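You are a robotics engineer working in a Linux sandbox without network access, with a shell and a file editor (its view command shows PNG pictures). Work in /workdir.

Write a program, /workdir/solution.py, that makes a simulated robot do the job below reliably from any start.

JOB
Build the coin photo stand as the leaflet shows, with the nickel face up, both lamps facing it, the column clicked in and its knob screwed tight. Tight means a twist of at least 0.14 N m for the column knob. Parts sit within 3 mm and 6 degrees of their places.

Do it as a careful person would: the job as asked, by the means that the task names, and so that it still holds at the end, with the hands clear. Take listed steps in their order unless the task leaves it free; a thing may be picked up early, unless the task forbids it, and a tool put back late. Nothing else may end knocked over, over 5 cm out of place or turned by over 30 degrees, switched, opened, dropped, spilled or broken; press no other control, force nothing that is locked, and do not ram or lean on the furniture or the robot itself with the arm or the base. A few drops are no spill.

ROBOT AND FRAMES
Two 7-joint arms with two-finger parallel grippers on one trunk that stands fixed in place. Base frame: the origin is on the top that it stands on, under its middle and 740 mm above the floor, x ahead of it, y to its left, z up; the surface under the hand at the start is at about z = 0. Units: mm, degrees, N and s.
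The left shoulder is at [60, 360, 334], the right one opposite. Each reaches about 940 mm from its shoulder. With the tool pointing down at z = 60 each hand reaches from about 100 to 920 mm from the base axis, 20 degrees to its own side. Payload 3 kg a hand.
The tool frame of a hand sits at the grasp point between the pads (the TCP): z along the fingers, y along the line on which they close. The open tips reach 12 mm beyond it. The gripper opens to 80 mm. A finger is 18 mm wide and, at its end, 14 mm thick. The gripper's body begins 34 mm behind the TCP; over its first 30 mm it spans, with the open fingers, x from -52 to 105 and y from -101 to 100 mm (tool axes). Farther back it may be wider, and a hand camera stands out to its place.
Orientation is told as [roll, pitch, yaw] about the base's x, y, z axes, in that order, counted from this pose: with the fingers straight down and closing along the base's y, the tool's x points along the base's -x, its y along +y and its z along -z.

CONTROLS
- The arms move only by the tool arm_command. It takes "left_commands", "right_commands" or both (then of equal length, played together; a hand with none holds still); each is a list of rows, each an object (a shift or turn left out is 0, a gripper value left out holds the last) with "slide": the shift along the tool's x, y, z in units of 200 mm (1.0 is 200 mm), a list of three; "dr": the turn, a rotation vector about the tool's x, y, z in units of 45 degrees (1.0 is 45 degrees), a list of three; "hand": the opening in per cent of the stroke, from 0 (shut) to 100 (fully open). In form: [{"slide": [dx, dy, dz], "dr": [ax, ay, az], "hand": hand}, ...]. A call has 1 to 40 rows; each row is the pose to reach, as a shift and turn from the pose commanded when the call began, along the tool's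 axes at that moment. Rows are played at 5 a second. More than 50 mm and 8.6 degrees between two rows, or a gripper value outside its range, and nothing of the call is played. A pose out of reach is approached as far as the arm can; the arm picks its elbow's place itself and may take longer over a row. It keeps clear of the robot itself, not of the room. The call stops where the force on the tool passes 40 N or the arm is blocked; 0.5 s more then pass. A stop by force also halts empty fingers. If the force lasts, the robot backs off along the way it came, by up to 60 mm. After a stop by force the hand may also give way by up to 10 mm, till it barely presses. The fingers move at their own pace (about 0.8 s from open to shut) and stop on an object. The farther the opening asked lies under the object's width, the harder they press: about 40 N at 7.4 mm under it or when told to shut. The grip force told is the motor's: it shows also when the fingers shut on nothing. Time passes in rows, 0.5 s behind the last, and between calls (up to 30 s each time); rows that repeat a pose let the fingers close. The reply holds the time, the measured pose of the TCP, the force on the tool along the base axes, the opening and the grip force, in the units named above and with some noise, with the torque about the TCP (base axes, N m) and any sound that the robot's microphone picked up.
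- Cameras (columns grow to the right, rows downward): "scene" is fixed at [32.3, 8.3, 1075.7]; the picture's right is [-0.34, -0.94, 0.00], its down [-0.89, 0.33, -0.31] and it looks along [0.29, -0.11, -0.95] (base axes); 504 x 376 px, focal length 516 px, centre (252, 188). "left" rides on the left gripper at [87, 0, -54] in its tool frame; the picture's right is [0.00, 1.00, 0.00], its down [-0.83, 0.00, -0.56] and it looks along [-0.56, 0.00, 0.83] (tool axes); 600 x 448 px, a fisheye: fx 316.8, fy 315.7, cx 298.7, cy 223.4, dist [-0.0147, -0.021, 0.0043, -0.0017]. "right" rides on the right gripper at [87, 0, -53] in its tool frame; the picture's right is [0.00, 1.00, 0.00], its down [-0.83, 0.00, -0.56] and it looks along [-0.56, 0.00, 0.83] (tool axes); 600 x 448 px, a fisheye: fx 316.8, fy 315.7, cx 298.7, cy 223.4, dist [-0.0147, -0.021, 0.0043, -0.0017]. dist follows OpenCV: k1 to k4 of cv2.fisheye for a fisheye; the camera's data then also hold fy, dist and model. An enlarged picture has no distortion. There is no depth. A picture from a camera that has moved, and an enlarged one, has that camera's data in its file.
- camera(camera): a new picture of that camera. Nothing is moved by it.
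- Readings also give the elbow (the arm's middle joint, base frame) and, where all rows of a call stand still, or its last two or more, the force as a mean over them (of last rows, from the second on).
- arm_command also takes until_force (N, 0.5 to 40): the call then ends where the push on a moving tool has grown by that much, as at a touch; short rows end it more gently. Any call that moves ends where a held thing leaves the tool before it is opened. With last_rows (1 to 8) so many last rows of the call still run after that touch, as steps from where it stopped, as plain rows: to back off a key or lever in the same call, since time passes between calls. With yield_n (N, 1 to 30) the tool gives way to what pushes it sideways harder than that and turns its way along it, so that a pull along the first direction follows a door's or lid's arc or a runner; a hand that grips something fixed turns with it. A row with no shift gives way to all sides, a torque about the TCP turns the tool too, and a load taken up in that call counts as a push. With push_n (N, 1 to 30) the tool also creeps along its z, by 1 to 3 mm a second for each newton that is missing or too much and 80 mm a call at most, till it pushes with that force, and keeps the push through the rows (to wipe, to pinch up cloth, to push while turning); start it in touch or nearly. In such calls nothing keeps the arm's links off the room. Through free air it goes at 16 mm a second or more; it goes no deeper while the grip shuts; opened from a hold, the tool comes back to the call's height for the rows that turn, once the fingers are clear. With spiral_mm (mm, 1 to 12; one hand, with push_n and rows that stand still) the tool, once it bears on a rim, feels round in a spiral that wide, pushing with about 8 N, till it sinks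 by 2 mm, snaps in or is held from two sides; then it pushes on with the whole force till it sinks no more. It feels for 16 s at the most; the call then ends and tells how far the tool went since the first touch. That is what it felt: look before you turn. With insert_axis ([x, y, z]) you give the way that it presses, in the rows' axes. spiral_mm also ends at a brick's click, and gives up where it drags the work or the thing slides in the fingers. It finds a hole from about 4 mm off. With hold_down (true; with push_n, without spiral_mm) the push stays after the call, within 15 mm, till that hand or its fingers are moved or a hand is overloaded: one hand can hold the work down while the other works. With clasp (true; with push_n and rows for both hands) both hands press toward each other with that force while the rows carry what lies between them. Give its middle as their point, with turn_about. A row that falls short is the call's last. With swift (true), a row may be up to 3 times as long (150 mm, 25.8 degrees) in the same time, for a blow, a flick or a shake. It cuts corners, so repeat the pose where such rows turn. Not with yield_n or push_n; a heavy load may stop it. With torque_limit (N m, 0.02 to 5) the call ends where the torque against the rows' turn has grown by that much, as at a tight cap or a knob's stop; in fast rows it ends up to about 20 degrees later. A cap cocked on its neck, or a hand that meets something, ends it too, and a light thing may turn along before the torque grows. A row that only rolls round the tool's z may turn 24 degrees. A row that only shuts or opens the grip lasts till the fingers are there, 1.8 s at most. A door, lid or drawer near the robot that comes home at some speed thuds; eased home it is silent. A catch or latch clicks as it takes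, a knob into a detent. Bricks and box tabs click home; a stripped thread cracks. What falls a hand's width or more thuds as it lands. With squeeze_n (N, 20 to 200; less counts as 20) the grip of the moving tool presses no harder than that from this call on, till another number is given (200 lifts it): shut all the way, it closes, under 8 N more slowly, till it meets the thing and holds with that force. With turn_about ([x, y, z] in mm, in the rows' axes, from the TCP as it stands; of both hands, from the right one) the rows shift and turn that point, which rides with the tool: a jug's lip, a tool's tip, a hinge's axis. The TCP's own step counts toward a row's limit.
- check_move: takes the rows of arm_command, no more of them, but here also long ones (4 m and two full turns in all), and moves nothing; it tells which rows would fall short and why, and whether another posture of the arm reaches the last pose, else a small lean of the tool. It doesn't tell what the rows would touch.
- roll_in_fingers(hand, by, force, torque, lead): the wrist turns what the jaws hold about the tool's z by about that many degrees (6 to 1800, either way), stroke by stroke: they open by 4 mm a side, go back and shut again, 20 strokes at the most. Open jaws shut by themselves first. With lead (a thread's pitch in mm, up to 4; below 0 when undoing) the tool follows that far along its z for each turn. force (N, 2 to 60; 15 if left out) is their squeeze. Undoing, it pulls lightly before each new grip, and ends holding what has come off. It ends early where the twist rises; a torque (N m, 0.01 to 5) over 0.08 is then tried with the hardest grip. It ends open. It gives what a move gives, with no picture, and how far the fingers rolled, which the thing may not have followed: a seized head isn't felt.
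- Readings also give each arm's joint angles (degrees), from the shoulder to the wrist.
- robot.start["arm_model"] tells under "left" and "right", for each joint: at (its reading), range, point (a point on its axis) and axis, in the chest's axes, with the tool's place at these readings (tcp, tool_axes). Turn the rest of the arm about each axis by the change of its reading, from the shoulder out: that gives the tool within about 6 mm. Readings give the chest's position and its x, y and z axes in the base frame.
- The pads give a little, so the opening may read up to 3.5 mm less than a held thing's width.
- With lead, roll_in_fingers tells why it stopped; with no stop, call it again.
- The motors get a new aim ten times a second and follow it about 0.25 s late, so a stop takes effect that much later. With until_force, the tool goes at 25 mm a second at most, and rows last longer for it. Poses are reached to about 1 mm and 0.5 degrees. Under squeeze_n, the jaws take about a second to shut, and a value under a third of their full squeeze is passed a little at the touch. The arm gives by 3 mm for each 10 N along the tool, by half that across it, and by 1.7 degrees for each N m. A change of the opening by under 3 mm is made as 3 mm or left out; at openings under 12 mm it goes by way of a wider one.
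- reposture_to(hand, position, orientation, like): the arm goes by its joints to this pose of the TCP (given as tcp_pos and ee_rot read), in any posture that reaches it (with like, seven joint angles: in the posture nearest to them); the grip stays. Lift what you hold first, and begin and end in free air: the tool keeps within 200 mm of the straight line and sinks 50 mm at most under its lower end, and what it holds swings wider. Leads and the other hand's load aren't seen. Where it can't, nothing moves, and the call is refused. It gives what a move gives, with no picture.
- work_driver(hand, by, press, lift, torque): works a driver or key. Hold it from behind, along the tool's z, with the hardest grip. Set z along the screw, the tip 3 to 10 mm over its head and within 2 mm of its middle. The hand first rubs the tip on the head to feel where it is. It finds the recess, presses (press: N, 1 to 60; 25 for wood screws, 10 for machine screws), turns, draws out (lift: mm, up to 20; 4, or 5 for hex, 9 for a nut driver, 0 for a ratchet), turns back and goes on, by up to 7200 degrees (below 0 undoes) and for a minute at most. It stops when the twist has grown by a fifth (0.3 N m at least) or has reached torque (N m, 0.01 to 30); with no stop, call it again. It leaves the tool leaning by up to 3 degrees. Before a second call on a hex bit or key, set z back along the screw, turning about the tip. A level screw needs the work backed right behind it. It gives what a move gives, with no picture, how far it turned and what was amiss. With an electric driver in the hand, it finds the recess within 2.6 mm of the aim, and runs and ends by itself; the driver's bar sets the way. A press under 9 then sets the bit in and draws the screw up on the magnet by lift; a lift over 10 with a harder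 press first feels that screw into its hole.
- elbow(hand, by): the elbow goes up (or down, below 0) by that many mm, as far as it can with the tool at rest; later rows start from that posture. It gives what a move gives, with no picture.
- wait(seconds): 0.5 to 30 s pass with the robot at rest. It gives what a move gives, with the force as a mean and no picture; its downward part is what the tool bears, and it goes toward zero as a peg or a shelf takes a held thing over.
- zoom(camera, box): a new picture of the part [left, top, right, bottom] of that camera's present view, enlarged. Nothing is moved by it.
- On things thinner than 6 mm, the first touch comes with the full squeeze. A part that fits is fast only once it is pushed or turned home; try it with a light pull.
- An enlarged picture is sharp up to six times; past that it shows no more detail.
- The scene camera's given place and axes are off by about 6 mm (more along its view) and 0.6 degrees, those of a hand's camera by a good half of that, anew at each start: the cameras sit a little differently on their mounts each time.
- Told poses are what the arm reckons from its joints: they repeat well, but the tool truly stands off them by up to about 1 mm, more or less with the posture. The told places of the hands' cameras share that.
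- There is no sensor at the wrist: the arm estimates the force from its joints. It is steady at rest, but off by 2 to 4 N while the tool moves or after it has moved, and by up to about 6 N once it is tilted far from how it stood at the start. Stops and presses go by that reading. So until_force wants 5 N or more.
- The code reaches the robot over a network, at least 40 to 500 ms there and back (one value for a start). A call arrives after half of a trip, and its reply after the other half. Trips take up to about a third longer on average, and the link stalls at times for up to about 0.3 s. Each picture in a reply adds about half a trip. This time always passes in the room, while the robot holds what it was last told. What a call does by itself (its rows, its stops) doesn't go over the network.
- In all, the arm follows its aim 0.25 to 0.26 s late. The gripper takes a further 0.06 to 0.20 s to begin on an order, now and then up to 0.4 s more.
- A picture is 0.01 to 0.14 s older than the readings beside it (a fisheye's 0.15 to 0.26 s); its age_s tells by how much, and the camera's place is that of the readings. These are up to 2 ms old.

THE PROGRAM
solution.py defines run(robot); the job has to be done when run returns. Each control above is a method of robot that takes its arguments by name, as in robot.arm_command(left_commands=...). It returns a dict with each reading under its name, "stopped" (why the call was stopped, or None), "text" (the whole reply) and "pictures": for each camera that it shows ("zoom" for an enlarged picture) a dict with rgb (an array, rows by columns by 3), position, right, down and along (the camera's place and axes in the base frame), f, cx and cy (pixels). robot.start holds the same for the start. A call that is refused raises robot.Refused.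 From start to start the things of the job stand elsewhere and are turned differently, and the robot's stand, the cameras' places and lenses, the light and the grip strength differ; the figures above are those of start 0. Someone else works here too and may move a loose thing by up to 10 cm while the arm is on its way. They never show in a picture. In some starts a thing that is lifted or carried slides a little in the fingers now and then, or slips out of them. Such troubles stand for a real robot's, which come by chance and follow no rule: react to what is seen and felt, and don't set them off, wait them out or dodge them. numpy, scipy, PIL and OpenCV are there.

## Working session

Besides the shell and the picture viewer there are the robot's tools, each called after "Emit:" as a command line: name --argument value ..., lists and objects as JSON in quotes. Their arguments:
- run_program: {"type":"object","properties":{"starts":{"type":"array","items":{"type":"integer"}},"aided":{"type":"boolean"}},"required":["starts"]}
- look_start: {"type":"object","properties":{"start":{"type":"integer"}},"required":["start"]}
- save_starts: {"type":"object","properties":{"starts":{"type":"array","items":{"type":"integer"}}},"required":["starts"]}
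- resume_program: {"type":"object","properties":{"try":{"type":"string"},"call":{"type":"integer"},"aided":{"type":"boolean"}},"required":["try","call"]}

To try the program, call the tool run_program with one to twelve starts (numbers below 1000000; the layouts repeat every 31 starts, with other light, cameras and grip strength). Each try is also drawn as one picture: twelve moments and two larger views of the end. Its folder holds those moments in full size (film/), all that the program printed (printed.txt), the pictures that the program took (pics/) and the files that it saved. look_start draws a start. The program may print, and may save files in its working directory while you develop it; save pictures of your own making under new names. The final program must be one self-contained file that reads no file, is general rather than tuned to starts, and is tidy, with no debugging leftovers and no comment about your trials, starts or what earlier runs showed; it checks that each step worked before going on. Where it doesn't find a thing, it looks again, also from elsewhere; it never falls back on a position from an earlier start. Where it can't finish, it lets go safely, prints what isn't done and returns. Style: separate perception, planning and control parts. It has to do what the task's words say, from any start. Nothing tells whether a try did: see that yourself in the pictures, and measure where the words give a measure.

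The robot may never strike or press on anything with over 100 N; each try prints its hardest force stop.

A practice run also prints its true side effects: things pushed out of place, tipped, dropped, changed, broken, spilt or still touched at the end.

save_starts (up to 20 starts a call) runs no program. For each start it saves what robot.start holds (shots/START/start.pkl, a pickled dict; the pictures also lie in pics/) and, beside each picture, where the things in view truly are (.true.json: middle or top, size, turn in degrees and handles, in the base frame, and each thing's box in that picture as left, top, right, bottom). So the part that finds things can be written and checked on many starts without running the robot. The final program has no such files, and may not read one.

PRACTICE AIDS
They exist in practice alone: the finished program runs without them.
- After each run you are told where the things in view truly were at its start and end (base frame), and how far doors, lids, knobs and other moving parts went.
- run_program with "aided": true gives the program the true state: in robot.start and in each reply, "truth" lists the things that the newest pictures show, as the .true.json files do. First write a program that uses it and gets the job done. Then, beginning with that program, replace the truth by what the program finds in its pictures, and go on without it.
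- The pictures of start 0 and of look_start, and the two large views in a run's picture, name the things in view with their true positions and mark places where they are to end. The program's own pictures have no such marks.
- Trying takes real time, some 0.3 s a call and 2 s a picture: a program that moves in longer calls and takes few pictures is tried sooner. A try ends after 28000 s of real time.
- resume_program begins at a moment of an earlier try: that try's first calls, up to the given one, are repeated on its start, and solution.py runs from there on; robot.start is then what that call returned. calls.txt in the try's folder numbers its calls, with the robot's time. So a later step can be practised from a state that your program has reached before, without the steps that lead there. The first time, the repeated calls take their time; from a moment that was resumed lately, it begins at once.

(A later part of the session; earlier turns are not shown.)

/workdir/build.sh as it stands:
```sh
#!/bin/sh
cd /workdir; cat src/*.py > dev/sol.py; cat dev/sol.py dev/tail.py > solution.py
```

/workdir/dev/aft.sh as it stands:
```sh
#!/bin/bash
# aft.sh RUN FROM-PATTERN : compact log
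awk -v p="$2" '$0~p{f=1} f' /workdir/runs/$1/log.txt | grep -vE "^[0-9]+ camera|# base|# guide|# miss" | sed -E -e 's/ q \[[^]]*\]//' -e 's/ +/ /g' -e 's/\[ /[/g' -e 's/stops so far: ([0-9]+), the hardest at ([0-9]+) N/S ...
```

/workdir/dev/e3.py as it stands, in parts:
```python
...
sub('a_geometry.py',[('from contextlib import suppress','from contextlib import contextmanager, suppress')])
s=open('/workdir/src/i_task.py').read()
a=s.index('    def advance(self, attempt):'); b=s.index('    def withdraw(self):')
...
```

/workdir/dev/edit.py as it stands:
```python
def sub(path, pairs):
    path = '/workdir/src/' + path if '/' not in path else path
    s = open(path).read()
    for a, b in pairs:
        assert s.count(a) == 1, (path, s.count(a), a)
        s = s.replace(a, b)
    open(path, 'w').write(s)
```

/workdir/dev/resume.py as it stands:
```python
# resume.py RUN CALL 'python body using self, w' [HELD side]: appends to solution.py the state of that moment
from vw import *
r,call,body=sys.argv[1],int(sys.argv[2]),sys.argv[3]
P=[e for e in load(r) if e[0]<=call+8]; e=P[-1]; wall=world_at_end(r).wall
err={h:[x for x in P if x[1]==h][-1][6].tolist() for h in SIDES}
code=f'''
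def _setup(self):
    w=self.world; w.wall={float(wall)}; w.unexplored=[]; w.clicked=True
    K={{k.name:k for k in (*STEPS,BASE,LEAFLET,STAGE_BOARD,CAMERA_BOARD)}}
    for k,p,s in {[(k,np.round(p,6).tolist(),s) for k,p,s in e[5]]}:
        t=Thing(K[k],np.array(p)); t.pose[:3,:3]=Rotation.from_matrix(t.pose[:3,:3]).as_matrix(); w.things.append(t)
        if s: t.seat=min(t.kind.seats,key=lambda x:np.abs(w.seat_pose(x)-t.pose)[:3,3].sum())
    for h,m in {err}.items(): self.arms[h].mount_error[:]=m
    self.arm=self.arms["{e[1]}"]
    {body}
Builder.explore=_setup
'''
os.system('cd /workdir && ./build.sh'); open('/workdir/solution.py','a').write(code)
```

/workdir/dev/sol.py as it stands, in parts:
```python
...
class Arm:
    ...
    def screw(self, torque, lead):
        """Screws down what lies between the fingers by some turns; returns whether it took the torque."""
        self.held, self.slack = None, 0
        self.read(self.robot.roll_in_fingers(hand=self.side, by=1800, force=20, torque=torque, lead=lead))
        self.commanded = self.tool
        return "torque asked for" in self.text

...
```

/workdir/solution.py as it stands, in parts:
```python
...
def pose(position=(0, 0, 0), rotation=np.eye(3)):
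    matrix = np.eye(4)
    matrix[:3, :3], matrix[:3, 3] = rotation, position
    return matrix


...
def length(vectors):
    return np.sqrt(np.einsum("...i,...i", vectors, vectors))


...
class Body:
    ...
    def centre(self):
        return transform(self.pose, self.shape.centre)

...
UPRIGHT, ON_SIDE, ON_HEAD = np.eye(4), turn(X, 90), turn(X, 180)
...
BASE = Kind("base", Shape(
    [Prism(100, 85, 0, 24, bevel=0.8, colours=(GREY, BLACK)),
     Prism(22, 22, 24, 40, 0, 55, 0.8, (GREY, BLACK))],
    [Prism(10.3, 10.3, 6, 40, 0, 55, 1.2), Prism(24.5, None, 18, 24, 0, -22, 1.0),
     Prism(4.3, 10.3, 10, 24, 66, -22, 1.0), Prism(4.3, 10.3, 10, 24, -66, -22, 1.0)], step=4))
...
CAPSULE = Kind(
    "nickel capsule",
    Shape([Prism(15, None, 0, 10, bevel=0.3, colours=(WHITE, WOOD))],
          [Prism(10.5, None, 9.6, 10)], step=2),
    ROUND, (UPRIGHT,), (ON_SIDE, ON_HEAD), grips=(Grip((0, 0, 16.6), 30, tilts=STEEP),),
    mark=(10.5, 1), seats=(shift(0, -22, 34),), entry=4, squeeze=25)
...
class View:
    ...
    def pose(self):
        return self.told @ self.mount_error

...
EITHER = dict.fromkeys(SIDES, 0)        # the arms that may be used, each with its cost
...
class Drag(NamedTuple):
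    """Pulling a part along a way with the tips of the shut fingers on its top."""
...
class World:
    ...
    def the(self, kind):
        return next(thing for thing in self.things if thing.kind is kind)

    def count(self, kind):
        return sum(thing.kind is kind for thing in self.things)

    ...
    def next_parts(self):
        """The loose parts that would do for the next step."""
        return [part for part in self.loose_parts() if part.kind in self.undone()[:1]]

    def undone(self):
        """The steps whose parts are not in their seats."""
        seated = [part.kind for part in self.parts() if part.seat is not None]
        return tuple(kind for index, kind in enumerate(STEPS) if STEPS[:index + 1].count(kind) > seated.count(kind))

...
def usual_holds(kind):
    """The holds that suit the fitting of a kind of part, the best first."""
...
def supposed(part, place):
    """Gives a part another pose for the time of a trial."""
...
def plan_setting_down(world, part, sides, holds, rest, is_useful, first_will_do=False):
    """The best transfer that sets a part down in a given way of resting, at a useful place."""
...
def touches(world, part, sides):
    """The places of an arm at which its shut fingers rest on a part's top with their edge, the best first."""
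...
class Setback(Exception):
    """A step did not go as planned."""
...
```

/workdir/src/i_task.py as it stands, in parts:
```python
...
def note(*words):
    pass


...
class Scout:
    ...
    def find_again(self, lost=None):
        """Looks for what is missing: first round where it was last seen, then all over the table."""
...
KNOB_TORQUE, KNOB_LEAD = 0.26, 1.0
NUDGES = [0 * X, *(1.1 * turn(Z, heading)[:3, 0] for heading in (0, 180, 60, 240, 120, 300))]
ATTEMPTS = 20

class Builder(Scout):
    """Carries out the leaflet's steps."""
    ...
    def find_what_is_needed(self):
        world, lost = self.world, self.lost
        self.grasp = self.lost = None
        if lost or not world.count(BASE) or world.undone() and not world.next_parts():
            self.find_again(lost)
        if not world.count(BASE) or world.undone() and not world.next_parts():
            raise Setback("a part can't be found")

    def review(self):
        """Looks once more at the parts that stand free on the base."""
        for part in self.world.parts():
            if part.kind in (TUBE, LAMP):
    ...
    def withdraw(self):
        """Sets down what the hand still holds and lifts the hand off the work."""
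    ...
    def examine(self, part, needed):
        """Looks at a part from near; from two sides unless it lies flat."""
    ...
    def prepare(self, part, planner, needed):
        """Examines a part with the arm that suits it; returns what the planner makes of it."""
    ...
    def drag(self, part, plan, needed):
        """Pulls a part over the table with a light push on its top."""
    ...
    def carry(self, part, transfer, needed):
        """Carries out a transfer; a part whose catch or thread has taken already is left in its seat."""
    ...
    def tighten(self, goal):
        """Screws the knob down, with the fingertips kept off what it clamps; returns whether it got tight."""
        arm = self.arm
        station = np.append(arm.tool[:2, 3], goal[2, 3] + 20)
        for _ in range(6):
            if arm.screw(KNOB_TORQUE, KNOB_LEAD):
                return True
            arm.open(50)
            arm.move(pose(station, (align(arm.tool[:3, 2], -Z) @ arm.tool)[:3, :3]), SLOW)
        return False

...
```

```bash
cd /workdir && grep -c " roll .*passed its limit" runs/0*/log.txt | grep -v ":0"; echo; grep " roll .*shut on nothing" runs/0*/log.txt | cut -c1-260; sed -n 590,596p runs/040_start16/calls.txt
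```

```text
runs/033_start34/log.txt:4
runs/033_start37/log.txt:6
runs/033_start66/log.txt:16

runs/033_start34/log.txt:736 t1337 roll l by=1800 force=20 torque=0.26 lead=1.0 [ 226.2 -148.8  154.9] [  0.  -4. -42.] w 0.0 g 23.8 F [ 0.6  0.7 -1.3] M [-0.11  0.01  0.23]  STOP stops so far: 3, the hardest at 57 N fingers rolled: 0.0 strokes: 0 stopped: the
runs/033_start34/log.txt:747 t1357 roll l by=-720 force=20 torque=1 lead=-1.0 [ 227.4 -163.1  152.6] [0. 0. 3.] w 0.0 g 1.5 F [-2.3  1.   0.1] M [-0.01  0.28  0.19]  STOP stops so far: 3, the hardest at 57 N fingers rolled: 0.0 strokes: 0 stopped: the grip shu
runs/033_start37/log.txt:747 t1357 roll l by=-720 force=20 torque=1 lead=-1.0 [ 290.2 -194.8  151.1] [  -0.    0. -124.] w 3.4 g 0.4 F [ 3.5  4.6 -0.7] M [ 0.    0.45 -0.05]  STOP stops so far: 6, the hardest at 69 N fingers rolled: 0.0 strokes: 0 stopped: the
runs/033_start37/log.txt:767 t1389 roll l by=-720 force=20 torque=1 lead=-1.0 [ 293.  -205.6  152.9] [   0.    0. -155.] w 8.7 g 0.1 F [ 3.4  1.  -1.8] M [-0.23  0.23 -0.07]  STOP stops so far: 12, the hardest at 103 N fingers rolled: 0.0 strokes: 0 stopped: t
runs/033_start37/log.txt:788 t1464 roll l by=-720 force=20 torque=1 lead=-1.0 [ 286.9 -210.   156.3] [   0.    0. -171.] w 0.0 g 33.3 F [3.  0.2 0. ] M [-0.04  0.37 -0.08]  STOP stops so far: 16, the hardest at 144 N fingers rolled: 0.0 strokes: 0 stopped: the
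runs/040_start16/log.txt:590 t941 roll l by=1800 force=20 torque=0.26 lead=1.0 [ 296.2 -105.8  148.3] [  0.  -1. -14.] w 35.8 g 18.5 F [-1.9  0.2  1.3] M [ 0.03 -0.23  0.1 ]  STOP stops so far: 1, the hardest at 40 N fingers rolled: 540.0 strokes: 4 stopped: t
590 944.0 s arm_command
591 944.8 s arm_command
592 947.4 s reposture_to
593 948.5 s wait
594 948.6 s camera
595 949.1 s zoom
596 952.4 s reposture_to
```

```bash
cd /workdir/dev && export OMP_NUM_THREADS=1 && python3 - <<'EOF'
from edit import sub
sub('i_task.py',[
('''            if arm.screw(KNOB_TORQUE, KNOB_LEAD):
                return True
''','''            tight = arm.screw(KNOB_TORQUE, KNOB_LEAD)
            if tight or arm.stopped:
                return tight
'''),
])
EOF
cd ..; ./build.sh; cd dev; python3 resume.py 040_start16 591 'pass'
```

```text
(no output)
```

Emit:
resume_program --try "040_start16" --call 591

```text
start 16: the program ran to its end; ended at 2700 s after 1343 calls; force stops 0; side effects: none; picture: runs/041_start16/film.png
truly, at the start (base frame, mm): photo stand base middle [308.0, -50.0, 20.0], turned 169.0 degrees; coin stage middle [306.0, 172.0, 18.0], turned 26.0 degrees; nickel capsule middle [254.0, 303.0, 12.0], turned -76.0 degrees; diffuser tube middle [385.0, 140.0, 28.0], turned -90.0 degrees; plug-in lamp middle [311.0, 321.0, 36.0], turned 2.0 degrees; plug-in lamp middle [392.0, 282.0, 44.0], turned 48.0 degrees; height spacer middle [431.0, -374.0, 46.0], turned 7.0 degrees; camera arm middle [390.0, -204.0, 14.0], turned 90.0 degrees; macro camera middle [233.0, -259.0, 49.0], turned 96.0 degrees; square column middle [398.0, -273.0, 80.0], turned -93.0 degrees; column knob middle [240.0, -413.0, 18.0], turned -20.0 degrees; photo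 stand leaflet middle [585.0, -179.0, 133.0], turned -90.0 degrees; camera parts board middle [325.0, -335.0, 14.0], turned -93.0 degrees; stage parts board middle [335.0, 195.0, 11.0], turned -90.0 degrees
truly, at the end (base frame, mm): photo stand base middle [307.0, -51.0, 20.0], turned 169.0 degrees; coin stage middle [312.0, -29.0, 28.0], turned -156.0 degrees; nickel capsule middle [312.0, -28.0, 39.0], turned -109.0 degrees; diffuser tube middle [341.0, -70.0, 52.0], turned 50.0 degrees; plug-in lamp middle [247.0, -16.0, 46.0], turned 79.0 degrees; plug-in lamp middle [378.0, -41.0, 47.0], turned -101.0 degrees; height spacer middle [297.0, -104.0, 78.0], turned -103.0 degrees; camera arm middle [374.0, -100.0, 47.0], turned 44.0 degrees; macro camera middle [233.0, -259.0, 49.0], turned 96.0 degrees; square column middle [297.0, -105.0, 78.0], turned -11.0 degrees; column knob middle [291.0, 19.0, 34.0], turned -47.0 degrees
Trying again: the knob is not where it was.
Trying again: the camera arm is not where it was.
Trying again: a part can't be found.
Trying again: a part can't be found.
Trying again: a part can't be found.
Trying again: a part can't be found.
Trying again: a part can't be found.
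Trying again: a part can't be found.
Trying again: a part can't be found.
Trying again: a part can't be found.
Trying again: a part can't be found.
Trying again: a part can't be found.
Trying again: a part can't be found.
Trying again: a part can't be found.
Trying again: a part can't be found.
Trying again: a part can't be found.
Trying again: a part can't be found.
Trying again: a part can't be found.
Trying again: a part can't be found.
Trying again: a part can't be found.
Trying again: a part can't be found.
Trying again: a part can't be found.
Trying again: a part can't be found.
Stopped: a step failed too often. Not done: camera arm, knob, macro camera.
```

```bash
cd /workdir && W=300 dev/aft.sh 041_start16 "== knob 0" | head -60
```

```text
 # == knob 0
1 t850 repo l [296.1 -102.6 238.1] [0. -12. 120.] w 47.2 g 0.0 F [-1. -0.4 0. ] M [0. 0.04 -0.06] 
 # inspect 0.39 [5.23 -0.1 8.26]
 # SETBACK the knob is not where it was
 # == knob 1
5 t853 repo l [296.2 -102.6 238. ] [0. -12. 120.] w 47.2 g 0.2 F [-0.9 -0.4 0.1] M [0. 0.06 -0.06] 
9 t857 repo l [295.9 -106. 238.5] [0. -12. -150.] w 47.2 g 0.1 F [-1.3 -0.9 0.9] M [0.14 -0.16 0.04] 
 # seated 0.19 [0.04 -0.26 -1.69 0.43 -0.46 -0. ]
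 # turned over knob
13 t862 repo l [367.4 -145.3 218.7] [0. -12. 150.] w 47.2 g 0.0 F [-3.2 0.5 2.3] M [-0.08 -0.23 0. ] 
16 t865 repo l [331.2 -132.8 225.9] [-11. 0. -150.] w 47.2 g 0.1 F [0. 0.1 1.5] M [0.12 -0.02 -0.12] 
17 t868 repo l [298.2 -116.6 233.2] [0. 12. -90.] w 47.2 g 0.0 F [-0.1 -1. 2.5] M [0.09 -0.12 -0.1 ] 
20 t872 repo l [294.4 -150.5 216. ] [-14. 1. 179.] w 47.2 g 0.0 F [-1.6 0.9 2.2] M [-0.21 -0.08 0. ] 
21 t875 repo l [297.7 -184.8 218.5] [-0. -12. 90.] w 47.2 g 0.2 F [-1.3 0.6 1.6] M [-0.08 -0.08 -0.08] 
 # found knob 0.56 [291.56 19.57 34.81] [0.01 0.01 -1. ]
24 t893 repo l [378.9 29.5 449.5] [-20. 3. 175.] w 47.2 g 0.0 F [-1.8 -1. 2.4] M [-0.03 -0.21 -0.11] 
25 t895 repo l [244. 203.7 581.5] [-2. 16. -102.] w 47.2 g 0.1 F [-0.5 -1.5 3.2] M [0.02 -0.09 0.07] 
26 t897 repo l [366.8 360.4 641.8] [-0. 0. -45.] w 47.2 g 0.0 F [-0.7 -1. 2.9] M [0. -0.18 -0.06] 
27 t899 repo r [409.5 -392.4 545.6] [2. -9. 9.] w 49.0 g 0.1 F [-0.9 -0.9 1.1] M [0. -0.09 -0.08] 
28 t900 repo r [489.4 -255. 470.2] [-18. -15. 24.] w 49.0 g 0.1 F [-1.1 -1.7 1.4] M [0.05 -0.01 0.17] 
29 t902 repo r [465.8 -74.1 303.1] [-8. -2. 42.] w 49.0 g 0.0 F [0.9 0.1 0.9] M [-0.07 0.11 -0.09] 
30 t904 repo r [311.7 55.3 119. ] [0. 12. 60.] w 49.0 g 0.0 F [0.5 0.6 0. ] M [-0.05 0.01 0.18] 
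 # inspect 0.58 [-0.59 1.9 2.27]
34 t909 repo r [323.2 38.4 182.2] [11. 0. 119.] w 49.0 g 0.2 F [0.5 1.4 0.9] M [-0.24 -0.01 0.09] 
35 t911 repo r [323.1 21.4 239.4] [-0. -12. -180.] w 49.0 g 0.0 F [0.2 1. 0.4] M [-0.18 0.01 0.01] 
36 t912 repo r [323.7 21.8 179.7] [-0. -12. -180.] w 49.0 g 0.2 F [1.5 1.1 0.1] M [-0.18 0.15 0.13] 
 # inspect 0.62 [0.91 -1.57 -0.36]
 # SETBACK the camera arm is not where it was
 # == knob 2
40 t915 repo r [324. 21.2 239.9] [-0. -12. -180.] w 49.0 g 0.0 F [0. 0.2 -0.3] M [-0.09 0.02 -0.06] 
41 t917 repo r [326.1 -76.1 255.9] [-0. -12. 150.] w 49.0 g 0.1 F [0.9 0.5 -1. ] M [-0.08 0.18 0.12] 
45 t921 repo r [316.6 -43.6 256.3] [0. -12. -120.] w 49.0 g 0.1 F [2. 0. -1.] M [-0.12 0.17 0.04] 
 # seated 0.17 [0.12 -0.26 0.53 -0.72 -1.4 -1.33]
49 t925 repo r [374.1 -104.7 218.2] [-0. -12. 150.] w 49.0 g 0.3 F [0.3 0. 0.4] M [0.08 0.01 0.05] 
52 t929 repo r [344. -79. 225.] [11. -0. 90.] w 49.0 g 0.0 F [0.4 0.4 -0.1] M [-0.07 -0.02 0.15] 
53 t931 repo r [314.6 -58.4 233. ] [0. 12. 30.] w 49.0 g 0.1 F [0.3 0. -0.3] M [-0.06 0.06 0.14] 
56 t936 repo r [332.1 -34.3 212.4] [14. 3. 135.] w 49.0 g 0.1 F [-0.1 -0.5 0.1] M [-0.03 -0.07 0.02] 
57 t939 repo r [344.6 5.6 218.3] [0. -12. -120.] w 49.0 g 0.0 F [0.8 -0.5 0.4] M [-0.1 -0.06 0. ] 
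60 t946 repo r [442.7 -233.4 256.3] [20. 6. 120.] w 49.0 g 0.0 F [1.3 0.5 -0.3] M [-0.18 0.26 0.15] 
61 t949 repo r [393.1 -429.9 317.8] [-0. 20. -0.] w 49.0 g 0.1 F [0.1 0.9 -0.2] M [-0.24 0.06 0.17] 
64 t952 repo r [443.7 -376. 300.7] [-6. 30. -4.] w 49.0 g 0.0 F [0.6 0.3 0.1] M [-0.11 0.05 0.23] 
65 t953 repo r [483.8 -299.8 318.1] [-0. 33. 0.] w 49.0 g 0.1 F [-0.3 0.6 0.1] M [-0.04 -0.07 0.17] 
68 t956 repo r [420.4 -224.2 300.2] [-7. 27. -3.] w 49.0 g 0.1 F [1.1 0.2 0.4] M [-0.08 0.03 0.18] 
69 t958 repo r [349.7 -169.9 318.5] [-0. 17. -0.] w 49.0 g 0.1 F [1. -0.2 0.4] M [-0.06 0.06 0.07] 
72 t962 repo r [451.9 -29.7 317.8] [0. 28. 0.] w 49.0 g 0.1 F [-0.1 -1. -0.1] M [-0.05 -0.07 0.08] 
75 t965 repo r [267.9 -91.9 479. ] [-14. 22. 68.] w 49.0 g 0.0 F [-0.5 0.3 0.4] M [-0.07 0.08 0.1 ] 
76 t966 repo r [351.8 -206.1 564.4] [-5. 12. 57.] w 49.0 g 0.1 F [-0.1 0.6 -0.9] M [-0.28 0.03 -0.01] 
77 t968 repo r [366.5 -360.2 642.2] [0. -0. 45.] w 49.0 g 0.1 F [-0.8 -0.1 -0.6] M [0. -0.13 0.05] 
78 t970 repo l [421.8 313.9 526.7] [-16. -9. -10.] w 47.2 g 0.1 F [-0.7 -1.6 2.8] M [0.36 -0.06 0.12] 
79 t971 repo l [392.4 430.4 318.3] [-0. 20. 0.] w 47.2 g 0.0 F [-1. -0.5 1.8] M [0.14 -0.2 0.01] 
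82 t974 repo l [443.6 367.1 308.9] [-8. 28. -3.] w 47.2 g 0.1 F [-0.9 2.1 1.9] M [-0.22 0. 0.27] 
83 t976 repo l [484.4 299.9 317.7] [-0. 33. 0.] w 47.2 g 0.1 F [-2.4 0.9 1.5] M [-0.2 -0.12 0.1 ] 
86 t979 repo l [349.6 170.1 317.6] [0. 17. -0.] w 47.2 g 0.1 F [-0.4 -0.6 1.5] M [0.14 -0.06 0.03] 
89 t982 repo l [451.6 29.5 317.8] [0. 28. -0.] w 47.2 g 0.0 F [-1.5 0.9 1.6] M [-0.09 -0.06 0.04] 
92 t991 repo l [430. 268.9 365.6] [3. 14. -15.] w 47.2 g 0.1 F [-1.3 -0.7 1.1] M [0.14 -0.23 -0.07] 
93 t992 repo l [330. 399.3 317.9] [0. 5. -40.] w 47.2 g 0.0 F [0.3 -0.9 2.3] M [0.14 -0.01 0.01] 
96 t996 repo l [520. 380.6 317.6] [-0. 15. -60.] w 47.2 g 0.0 F [-1. 0.2 2.3] M [-0.06 -0.21 -0.02] 
99 t1000 repo l [479.4 149.4 318.3] [-0. 10. -120.] w 47.2 g 0.0 F [-1.2 -0.1 2.4] M [-0.02 -0.12 -0.08] 
102 t1003 repo l [299.9 60.6 318.4] [0. 10. -60.] w 47.2 g 0.0 F [-1.4 0.4 2.5] M [-0.04 -0.16 0.02] 
105 t1006 repo l [376.7 182.5 452. ] [-4. 5. -45.] w 47.2 g 0.0 F [-1. -1.7 1.5] M [0.21 -0.16 -0.05] 
```

View /workdir/runs/041_start16/film.png

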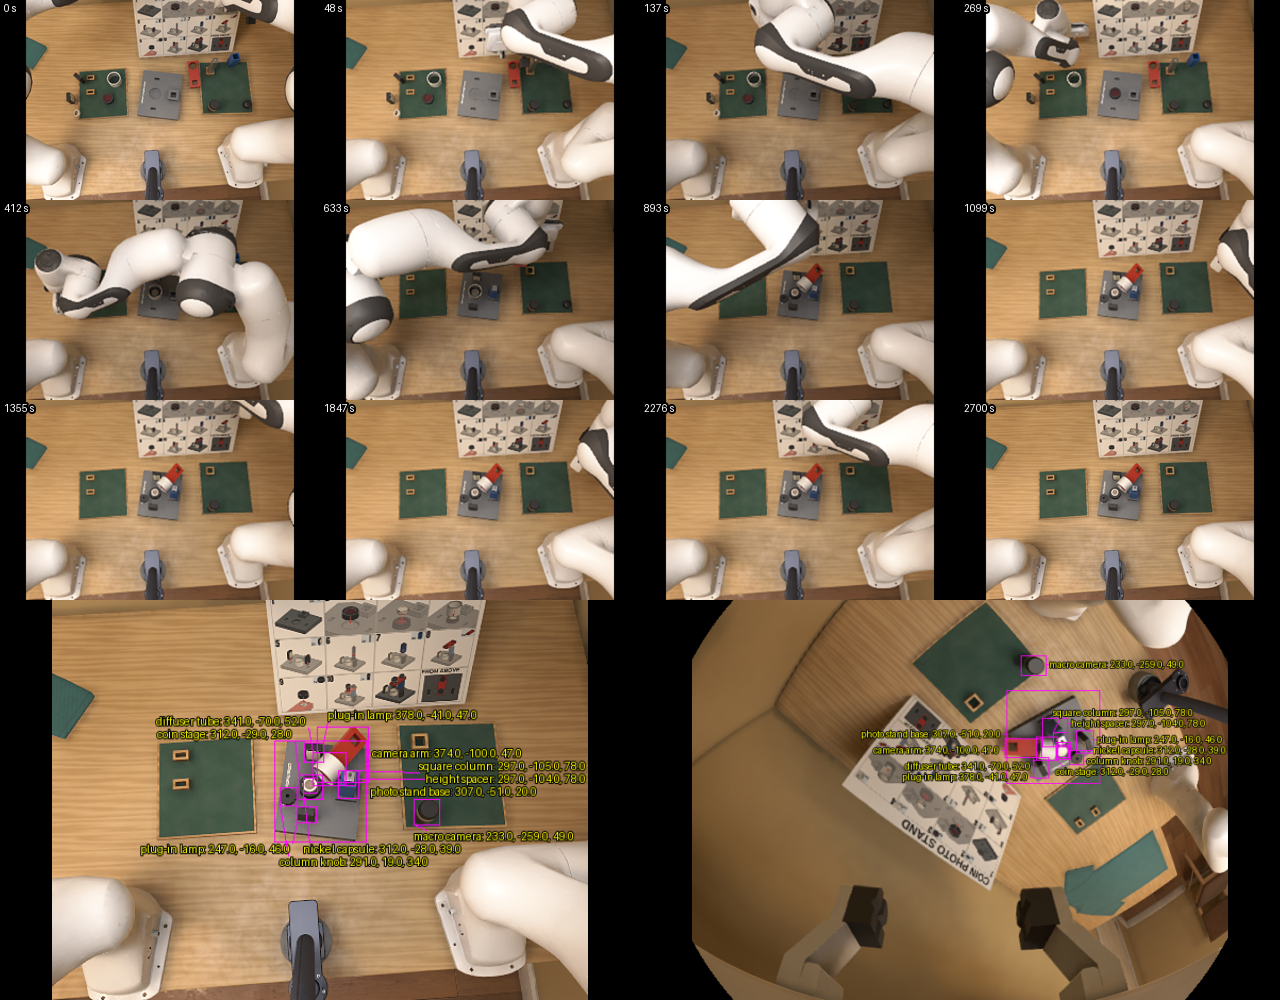

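```bash
cd /workdir && paste <(head -592 runs/040_start16/calls.txt) <(head -592 runs/041_start16/calls.txt) | awk '{d=$2-$6; if (d-p>1.2||p-d>1.2) print; p=d}' | head -20; cd dev; OMP_NUM_THREADS=1 python3 vw.py 041_start16 3 4 raw
```

```text
324 456.0 s arm_command	324 450.0 s arm_command
587 870.1 s roll_in_fingers	587 822.5 s roll_in_fingers
588 941.3 s roll_in_fingers	588 843.9 s roll_in_fingers
```

View /workdir/dev/m.png

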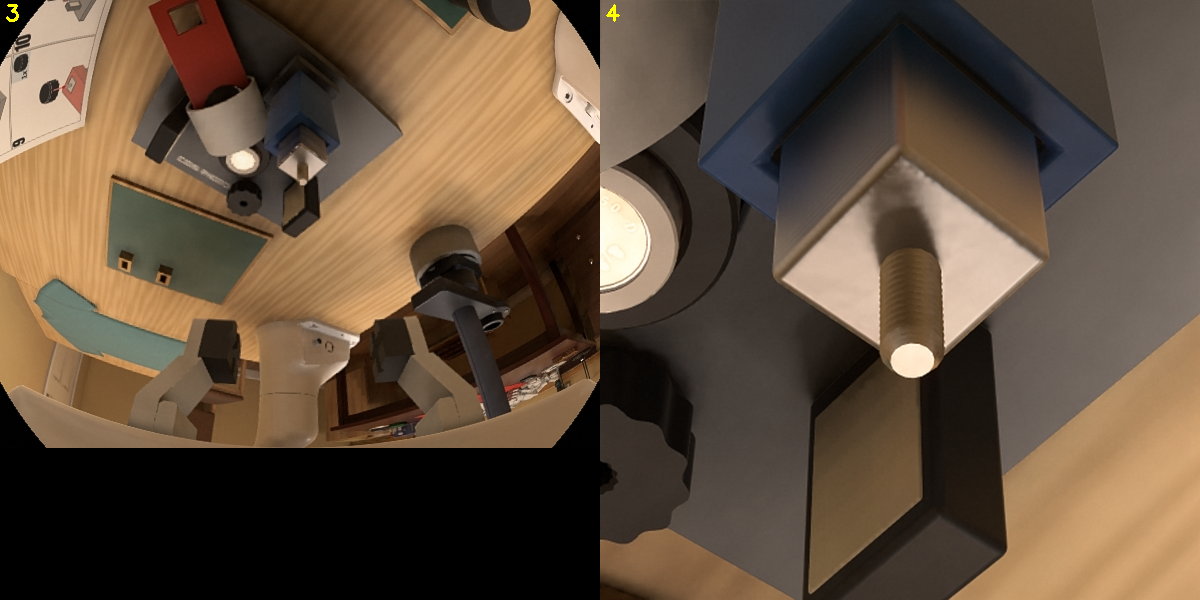

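```bash
cd /workdir/dev && export OMP_NUM_THREADS=1 && python3 - <<'EOF'
from edit import sub
sub('i_task.py',[
('''        world, lost = self.world, self.lost
        self.grasp = self.lost = None
        if lost or not world.count(BASE) or world.undone() and not world.next_parts():
            self.find_again(lost)
        if not world.count(BASE) or world.undone() and not world.next_parts():
            raise Setback("a part can't be found")
''','''        world, lost = self.world, self.lost
        self.grasp = self.lost = None
        for searches in itertools.count():
            if not lost and world.count(BASE) and (world.next_parts() or not world.undone()):
                return
            if searches == SEARCHES:
                raise LookupError("a part can't be found")
            self.find_again(lost)
            lost = None
'''),
('''ATTEMPTS = 20''','''ATTEMPTS, SEARCHES = 20, 4'''),
])
EOF
cd ..; ./build.sh; cat > dev/exp_knob.py <<'EOF'

_tighten = Builder.tighten
def _once(self, goal):
    Builder.tighten = _tighten
    for _ in range(1 + int(goal[0, 3]) % 2):
        self.arm.screw(KNOB_TORQUE, KNOB_LEAD)
    note("EXPERIMENT: screwing interrupted")
    return False
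Builder.tighten = _once
_explore = Builder.explore
def _exp(self):
    _explore(self)
    w = self.world; cap = w.the(CAPSULE)
    if length(w.the(BASE).centre[:2] - (351, -52)) > 5: return
    spots = free_spots
    globals()["free_spots"] = lambda w, p: [np.array([225, 352, 0.])]
    try:
        tr = self.prepare(cap, lambda w, p, s: plan_setting_down(w, p, s, usual_holds(CAPSULE), UPRIGHT, lambda: True), .4)
        globals()["free_spots"] = spots
        self.carry(cap, tr, .4)
        for _ in range(3):
            self.withdraw()
            try: self.examine(cap, .4)
            except Misplaced: self.find_again(cap); cap = w.the(CAPSULE); self.examine(cap, .4)
            way = (np.array([184, 350, 0]) - cap.centre) * (1, 1, 0)
            note("EXPERIMENT: capsule at", cap.centre)
            if length(way) < 5: break
            with supposed(cap, pose(way) @ cap.pose): t = touches(w, cap, EITHER)[0]
            self.drag(cap, Drag(t._replace(tool=pose(-way) @ t.tool, opening=0), way), .4)
    except Exception: note("EXPERIMENT failed", _tb.format_exc())
    globals()["free_spots"] = spots
Builder.explore = _exp
EOF
cat dev/exp_knob.py >> solution.py; python3 -m py_compile solution.py && echo ok; df -h /workdir | tail -1
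```

```text
ok
/dev/vda        252G  3.4G   78G   5% /
```

Emit:
run_program --starts '[16,47,48,49,50,82]'

```text
start 16: the program ran to its end; ended at 1063 s after 672 calls; force stops 0; side effects: none; picture: runs/042_start16/film.png
truly, at the start (base frame, mm): photo stand base middle [308.0, -50.0, 20.0], turned 169.0 degrees; coin stage middle [306.0, 172.0, 18.0], turned 26.0 degrees; nickel capsule middle [254.0, 303.0, 12.0], turned -76.0 degrees; diffuser tube middle [385.0, 140.0, 28.0], turned -90.0 degrees; plug-in lamp middle [311.0, 321.0, 36.0], turned 2.0 degrees; plug-in lamp middle [392.0, 282.0, 44.0], turned 48.0 degrees; height spacer middle [431.0, -374.0, 46.0], turned 7.0 degrees; camera arm middle [390.0, -204.0, 14.0], turned 90.0 degrees; macro camera middle [233.0, -259.0, 49.0], turned 96.0 degrees; square column middle [398.0, -273.0, 80.0], turned -93.0 degrees; column knob middle [240.0, -413.0, 18.0], turned -20.0 degrees; photo stand leaflet middle [585.0, -179.0, 133.0], turned -90.0 degrees; camera parts board middle [325.0, -335.0, 14.0], turned -93.0 degrees; stage parts board middle [335.0, 195.0, 11.0], turned -90.0 degrees
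truly, at the end (base frame, mm): photo stand base middle [308.0, -51.0, 20.0], turned 169.0 degrees; coin stage middle [311.0, -29.0, 28.0], turned 27.0 degrees; nickel capsule middle [311.0, -30.0, 39.0], turned -131.0 degrees; diffuser tube middle [311.0, -30.0, 44.0], turned -149.0 degrees; plug-in lamp middle [247.0, -16.0, 46.0], turned 78.0 degrees; plug-in lamp middle [376.0, -41.0, 46.0], turned -101.0 degrees; height spacer middle [297.0, -104.0, 78.0], turned -101.0 degrees; camera arm middle [305.0, -65.0, 125.0], turned 168.0 degrees; macro camera middle [312.0, -30.0, 130.0], turned -137.0 degrees; column knob middle [297.0, -104.0, 146.0], turned 60.0 degrees
Trying again: the nickel capsule is not where it was.
Trying again: the nickel capsule is not where it was.
Trying again: the macro camera is not where it was.
The stand is built.

start 47: the program ran to its end; ended at 994 s after 617 calls; force stops 0; side effects: none; picture: runs/042_start47/film.png
truly, at the start (base frame, mm): photo stand base middle [308.0, -50.0, 20.0], turned 169.0 degrees; coin stage middle [306.0, 172.0, 18.0], turned 26.0 degrees; nickel capsule middle [254.0, 303.0, 12.0], turned -76.0 degrees; diffuser tube middle [385.0, 140.0, 28.0], turned -90.0 degrees; plug-in lamp middle [311.0, 321.0, 36.0], turned 2.0 degrees; plug-in lamp middle [392.0, 282.0, 44.0], turned 48.0 degrees; height spacer middle [431.0, -374.0, 46.0], turned 7.0 degrees; camera arm middle [390.0, -204.0, 14.0], turned 90.0 degrees; macro camera middle [233.0, -259.0, 49.0], turned 96.0 degrees; square column middle [398.0, -273.0, 80.0], turned -93.0 degrees; column knob middle [240.0, -413.0, 18.0], turned -20.0 degrees; photo stand leaflet middle [585.0, -179.0, 133.0], turned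 -90.0 degrees; camera parts board middle [325.0, -335.0, 14.0], turned -93.0 degrees; stage parts board middle [335.0, 195.0, 11.0], turned -90.0 degrees
truly, at the end (base frame, mm): photo stand base middle [308.0, -51.0, 20.0], turned 169.0 degrees; coin stage middle [311.0, -29.0, 28.0], turned -5.0 degrees; nickel capsule middle [311.0, -29.0, 39.0], turned -150.0 degrees; diffuser tube middle [312.0, -29.0, 44.0], turned -175.0 degrees; plug-in lamp middle [247.0, -16.0, 46.0], turned 79.0 degrees; plug-in lamp middle [377.0, -41.0, 46.0], turned -101.0 degrees; height spacer middle [298.0, -105.0, 78.0], turned -101.0 degrees; camera arm middle [305.0, -66.0, 125.0], turned 169.0 degrees; macro camera middle [312.0, -30.0, 129.0], turned 115.0 degrees; column knob middle [297.0, -105.0, 146.0], turned -118.0 degrees
Trying again: the coin stage is not where it was.
Trying again: the knob is not where it was.
The stand is built.

start 48: the program ran to its end; ended at 1463 s after 868 calls; force stops 0; side effects: none; picture: runs/042_start48/film.png
truly, at the start (base frame, mm): photo stand base middle [343.0, 102.0, 20.0], turned -88.0 degrees; coin stage middle [275.0, 261.0, 18.0], turned -142.0 degrees; nickel capsule middle [275.0, 432.0, 13.0], turned 127.0 degrees; diffuser tube middle [392.0, 314.0, 28.0], turned 127.0 degrees; plug-in lamp middle [274.0, 369.0, 44.0], turned -107.0 degrees; plug-in lamp middle [367.0, 226.0, 24.0], turned 175.0 degrees; height spacer middle [416.0, -233.0, 46.0], turned 17.0 degrees; camera arm middle [225.0, -120.0, 18.0], turned 161.0 degrees; macro camera middle [324.0, -256.0, 49.0], turned 33.0 degrees; square column middle [372.0, -93.0, 80.0], turned -76.0 degrees; column knob middle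 [219.0, -253.0, 18.0], turned 153.0 degrees; photo stand leaflet middle [620.0, 27.0, 133.0], turned -89.0 degrees; camera parts board middle [320.0, -173.0, 14.0], turned -76.0 degrees; stage parts board middle [335.0, 345.0, 11.0], turned -90.0 degrees
truly, at the end (base frame, mm): photo stand base middle [343.0, 102.0, 20.0], turned -88.0 degrees; coin stage middle [321.0, 100.0, 28.0], turned -96.0 degrees; nickel capsule middle [321.0, 100.0, 39.0], turned -30.0 degrees; diffuser tube middle [321.0, 101.0, 44.0], turned -35.0 degrees; plug-in lamp middle [323.0, 35.0, 46.0], turned -178.0 degrees; plug-in lamp middle [318.0, 167.0, 46.0], turned 2.0 degrees; height spacer middle [398.0, 103.0, 78.0], turned 92.0 degrees; camera arm middle [358.0, 102.0, 125.0], turned -88.0 degrees; macro camera middle [321.0, 101.0, 130.0], turned 65.0 degrees; column knob middle [398.0, 103.0, 146.0], turned -86.0 degrees
Trying again: the nickel capsule is not where it was.
Trying again: the arm met something.
Trying again: the arm met something.
Trying again: the nickel capsule is not where it was.
Trying again: the lamp is not where it was.
Trying again: the lamp is not where it was.
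Trying again: the arm met something.
Trying again: the arm met something.
Trying again: the arm met something.
The stand is built.

start 49: the program ran to its end; ended at 1071 s after 649 calls; force stops 0; side effects: none; picture: runs/042_start49/film.png
truly, at the start (base frame, mm): photo stand base middle [343.0, -37.0, 20.0], turned -168.0 degrees; coin stage middle [231.0, 172.0, 18.0], turned -31.0 degrees; nickel capsule middle [220.0, 307.0, 10.0], turned -69.0 degrees; diffuser tube middle [373.0, 221.0, 28.0], turned 134.0 degrees; plug-in lamp middle [293.0, 286.0, 16.0], turned 115.0 degrees; plug-in lamp middle [437.0, 262.0, 44.0], turned 79.0 degrees; height spacer middle [421.0, -305.0, 46.0], turned 127.0 degrees; camera arm middle [330.0, -240.0, 18.0], turned 0.0 degrees; macro camera middle [348.0, -454.0, 19.0], turned 179.0 degrees; square column middle [405.0, -205.0, 80.0], turned -90.0 degrees; column knob middle [241.0, -286.0, 18.0], turned -91.0 degrees; photo stand leaflet middle [628.0, -17.0, 133.0], turned -95.0 degrees; camera parts board middle [335.0, -270.0, 14.0], turned -90.0 degrees; stage parts board middle [339.0, 252.0, 11.0], turned -90.0 degrees
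truly, at the end (base frame, mm): photo stand base middle [343.0, -37.0, 20.0], turned -168.0 degrees; coin stage middle [338.0, -16.0, 28.0], turned -94.0 degrees; nickel capsule middle [338.0, -17.0, 39.0], turned -160.0 degrees; diffuser tube middle [338.0, -16.0, 44.0], turned 41.0 degrees; plug-in lamp middle [403.0, -2.0, 46.0], turned -78.0 degrees; plug-in lamp middle [274.0, -29.0, 46.0], turned 102.0 degrees; height spacer middle [354.0, -91.0, 78.0], turned -78.0 degrees; camera arm middle [346.0, -52.0, 125.0], turned -169.0 degrees; macro camera middle [339.0, -16.0, 129.0], turned 53.0 degrees; column knob middle [354.0, -91.0, 146.0], turned -3.0 degrees
Trying again: the lamp is not where it was.
The stand is built.

start 50: the program ran to its end; ended at 1070 s after 717 calls; force stops 0; side effects: none; picture: runs/042_start50/film.png
truly, at the start (base frame, mm): photo stand base middle [315.0, -64.0, 20.0], turned 150.0 degrees; coin stage middle [305.0, 158.0, 18.0], turned -112.0 degrees; nickel capsule middle [215.0, 247.0, 10.0], turned 180.0 degrees; diffuser tube middle [394.0, 163.0, 28.0], turned -110.0 degrees; plug-in lamp middle [317.0, 378.0, 18.0], turned 109.0 degrees; plug-in lamp middle [393.0, 354.0, 8.0], turned -156.0 degrees; height spacer middle [443.0, -312.0, 46.0], turned -116.0 degrees; camera arm middle [209.0, -248.0, 17.0], turned -67.0 degrees; macro camera middle [453.0, -425.0, 49.0], turned -31.0 degrees; square column middle [405.0, -255.0, 80.0], turned -90.0 degrees; column knob middle [265.0, -394.0, 18.0], turned -161.0 degrees; photo stand leaflet middle [618.0, -30.0, 133.0], turned -102.0 degrees; camera parts board middle [335.0, -320.0, 14.0], turned -90.0 degrees; stage parts board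 middle [335.0, 195.0, 11.0], turned -90.0 degrees
truly, at the end (base frame, mm): photo stand base middle [314.0, -64.0, 20.0], turned 150.0 degrees; coin stage middle [326.0, -46.0, 28.0], turned 114.0 degrees; nickel capsule middle [326.0, -46.0, 39.0], turned -150.0 degrees; diffuser tube middle [325.0, -45.0, 44.0], turned 116.0 degrees; plug-in lamp middle [268.0, -13.0, 46.0], turned 60.0 degrees; plug-in lamp middle [382.0, -78.0, 46.0], turned -120.0 degrees; height spacer middle [287.0, -112.0, 78.0], turned 150.0 degrees; camera arm middle [307.0, -78.0, 125.0], turned 150.0 degrees; macro camera middle [325.0, -46.0, 130.0], turned -77.0 degrees; column knob middle [287.0, -112.0, 146.0], turned 78.0 degrees
Trying again: the column is not where it was.
Trying again: the knob is not where it was.
The stand is built.

start 82: the program ran to its end; ended at 1158 s after 612 calls; force stops 0; side effects: none; picture: runs/042_start82/film.png
truly, at the start (base frame, mm): photo stand base middle [351.0, -52.0, 20.0], turned -88.0 degrees; coin stage middle [315.0, 167.0, 18.0], turned 18.0 degrees; nickel capsule middle [223.0, 267.0, 11.0], turned 35.0 degrees; diffuser tube middle [397.0, 181.0, 28.0], turned -152.0 degrees; plug-in lamp middle [219.0, 224.0, 36.0], turned -70.0 degrees; plug-in lamp middle [449.0, 88.0, 44.0], turned -67.0 degrees; height spacer middle [467.0, -277.0, 21.0], turned 170.0 degrees; camera arm middle [219.0, -241.0, 18.0], turned -39.0 degrees; macro camera middle [346.0, -364.0, 49.0], turned -162.0 degrees; square column middle [398.0, -229.0, 80.0], turned -87.0 degrees; column knob middle [236.0, -333.0, 18.0], turned 3.0 degrees; photo stand leaflet middle [618.0, -146.0, 133.0], turned -95.0 degrees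; camera parts board middle [332.0, -298.0, 14.0], turned -87.0 degrees; stage parts board middle [340.0, 181.0, 11.0], turned -89.0 degrees
truly, at the end (base frame, mm): photo stand base middle [352.0, -51.0, 20.0], turned -88.0 degrees; coin stage middle [329.0, -52.0, 28.0], turned 35.0 degrees; nickel capsule middle [329.0, -52.0, 39.0], turned 101.0 degrees; diffuser tube middle [329.0, -52.0, 44.0], turned -57.0 degrees; plug-in lamp middle [327.0, 14.0, 46.0], turned 3.0 degrees; plug-in lamp middle [332.0, -118.0, 46.0], turned -178.0 degrees; height spacer middle [407.0, -49.0, 78.0], turned -88.0 degrees; camera arm middle [367.0, -51.0, 125.0], turned -88.0 degrees; macro camera middle [330.0, -52.0, 130.0], turned -99.0 degrees; column knob middle [407.0, -49.0, 146.0], turned 158.0 degrees
The stand is built.
```

```bash
cd /workdir && grep -n -B5 "SETBACK the arm met" runs/042_start48/log.txt | sed -E 's/ +/ /g' | cut -c1-420
```

```text
156- # inspect 0.78 [-0.59 0.32 -1.02]
157- # plan [ 433.04 -367.78 15.13] [-0.28 0.96 -0. ] right 46.92 HANDOVER
158-167 t265 arm_ r commands=1 [ 429.3 -365.5 107.4] [ 0. -12. 150.] w 36.6 g 0.1 F [-0.6 -0.2 0.2] M [-0.1 -0.02 0.04] 
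159-168 t268 repo r [ 415.8 -368.7 90.4] [33. 7. 35.] q [4,12,-12,145,26,55,-63] w 36.6 g 0.0 F [-1.8 1.5 2.3] M [-0.31 -0.21 -0.07] dq2 
160-169 t270 repo r [ 423.7 -366.7 96.7] [ 19. 38. -24.] q [16,17,-28,139,36,67,-10] w 36.6 g 0.0 F [0. 0.2 1.9] M [-0.06 0.01 -0.18] dq43 STOP the right wrist leant on something, up to 17 N stops so far: 1 stopped (right hand): the arm was blocked (hand on something outside); the commanded pose is now the measured one
161: # SETBACK the arm met something
--
166- # inspect 0.76 [-0.79 0.15 -0.36]
167- # plan [ 432.78 -367.75 15.12] [-0.28 0.96 -0. ] right 46.92 HANDOVER
168-176 t285 arm_ r commands=1 [ 428.9 -365.4 106.6] [ 0. -12. 150.] w 36.6 g 0.2 F [-0.8 0.7 0.7] M [-0.15 0. -0.05] stops so far: 1
169-177 t288 repo r [ 416. -369.2 90.3] [33. 7. 36.] q [6,12,-14,145,26,55,-63] w 36.6 g 0.1 F [-1.5 0.4 2.9] M [-0.18 -0.07 -0.16] dq1 stops so far: 1
170-178 t290 repo r [ 423.8 -367.5 97.1] [ 19. 38. -23.] q [17,17,-29,139,36,67,-10] w 36.6 g 0.0 F [1.3 0.1 3.2] M [-0.34 0.15 -0.03] dq44 STOP the right wrist leant on something, up to 21 N stops so far: 2 stopped (right hand): the arm was blocked; the commanded pose is now the measured one
171: # SETBACK the arm met something
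--
512-536 camera
513- # inspect 0.81 [ 1.88 -0.94 -0.18]
514- # plan [ 551.88 -300.94 17.82] [-0.01 -1. 0. ] right 44.99 11.51 45.0 [ 549.9 -300.17 0. ]
515-538 t820 arm_ r commands=1 [ 541.4 -305.1 129.5] [ 0. -12. 30.] w 29.0 g 0.0 F [-0.9 0.8 0.9] M [ 0.03 -0.14 -0.01] stops so far: 2
516-539 t823 repo r [ 552. -326.7 115.5] [ 1. 44. -89.] q [-10,19,2,131,57,54,36] w 29.0 g 0.1 F [-0.1 1.2 2.6] M [-0.28 0.07 -0.18] dq3 STOP the right wrist leant on something, up to 19 N stops so far: 3 stopped (right hand): the arm was blocked; the commanded pose is now the measured one
517: # SETBACK the arm met something
--
523- # plan [ 551.58 -301.73 17.99] [ 0. -1. -0.] right 45.0 15.51 45.0 [ 549.9 -300.17 0. ]
524-546 t846 arm_ r commands=1 [ 541.5 -301.1 129.5] [ 0. -12. -0.] w 29.0 g 0.1 F [-0.7 1.1 0.4] M [-0.12 -0.1 -0.11] stops so far: 3
525-547 t848 repo r [ 528.8 -348.3 98.2] [ 7. 13. -47.] q [3,14,-3,140,28,33,23] w 29.0 g 0.2 F [0.6 1.6 1.3] M [-0.17 0.16 -0.07] dq0 stops so far: 3
526-548 t849 repo r [ 552.1 -325.8 116.5] [ 0. 45. -89.] q [-13,19,5,131,56,54,37] w 29.0 g 0.1 F [ 0.1 -0.7 2.3] M [-0.08 0.1 -0.2 ] dq1 the right wrist leant on something, up to 27 N stops so far: 3
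527-549 t850 repo r [ 552.2 -324.1 116.2] [ 0. 45. -89.] q [-13,20,5,131,56,55,37] w 29.0 g 0.1 F [0.6 0.7 1.4] M [-0.09 0.08 -0.08] dq9 STOP the right wrist leant on something, up to 42 N hardest press of base, trunk or arm so far: 33 N stops so far: 4 stopped (right hand): the arm was blocked (hand on something outside); the commanded pose is now the measured one
528: # SETBACK the arm met something
--
533- # inspect 0.86 [ 0.32 -0.03 -0.06]
534- # plan [ 551.66 -301.74 17.98] [ 0. -1. -0.] right 45.0 19.51 45.0 [ 549.9 -300.17 0. ]
535-556 t874 arm_ r commands=1 [ 541.4 -302.5 129.7] [ 0. -12. -0.] w 29.0 g 0.0 F [-0.1 1.1 1.4] M [-0.06 -0.09 0. ] hardest press of base, trunk or arm so far: 33 N stops so far: 4
536-557 t875 repo r [ 528.8 -348.6 99. ] [ 7. 13. -47.] q [1,14,-2,139,27,33,23] w 29.0 g 0.0 F [0.5 1. 1.6] M [-0.1 0.01 -0.08] dq0 hardest press of base, trunk or arm so far: 33 N stops so far: 4
537-558 t877 repo r [ 550.1 -329.8 113.5] [ 0. 43. -88.] q [-12,19,4,131,55,54,37] w 29.0 g 0.1 F [-0.6 0.9 2.9] M [-0.38 0.04 -0.22] dq2 STOP the right wrist leant on something, up to 12 N hardest press of base, trunk or arm so far: 33 N stops so far: 5 stopped (right hand): the arm was blocked; the commanded pose is now the measured one
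538: # SETBACK the arm met something
```

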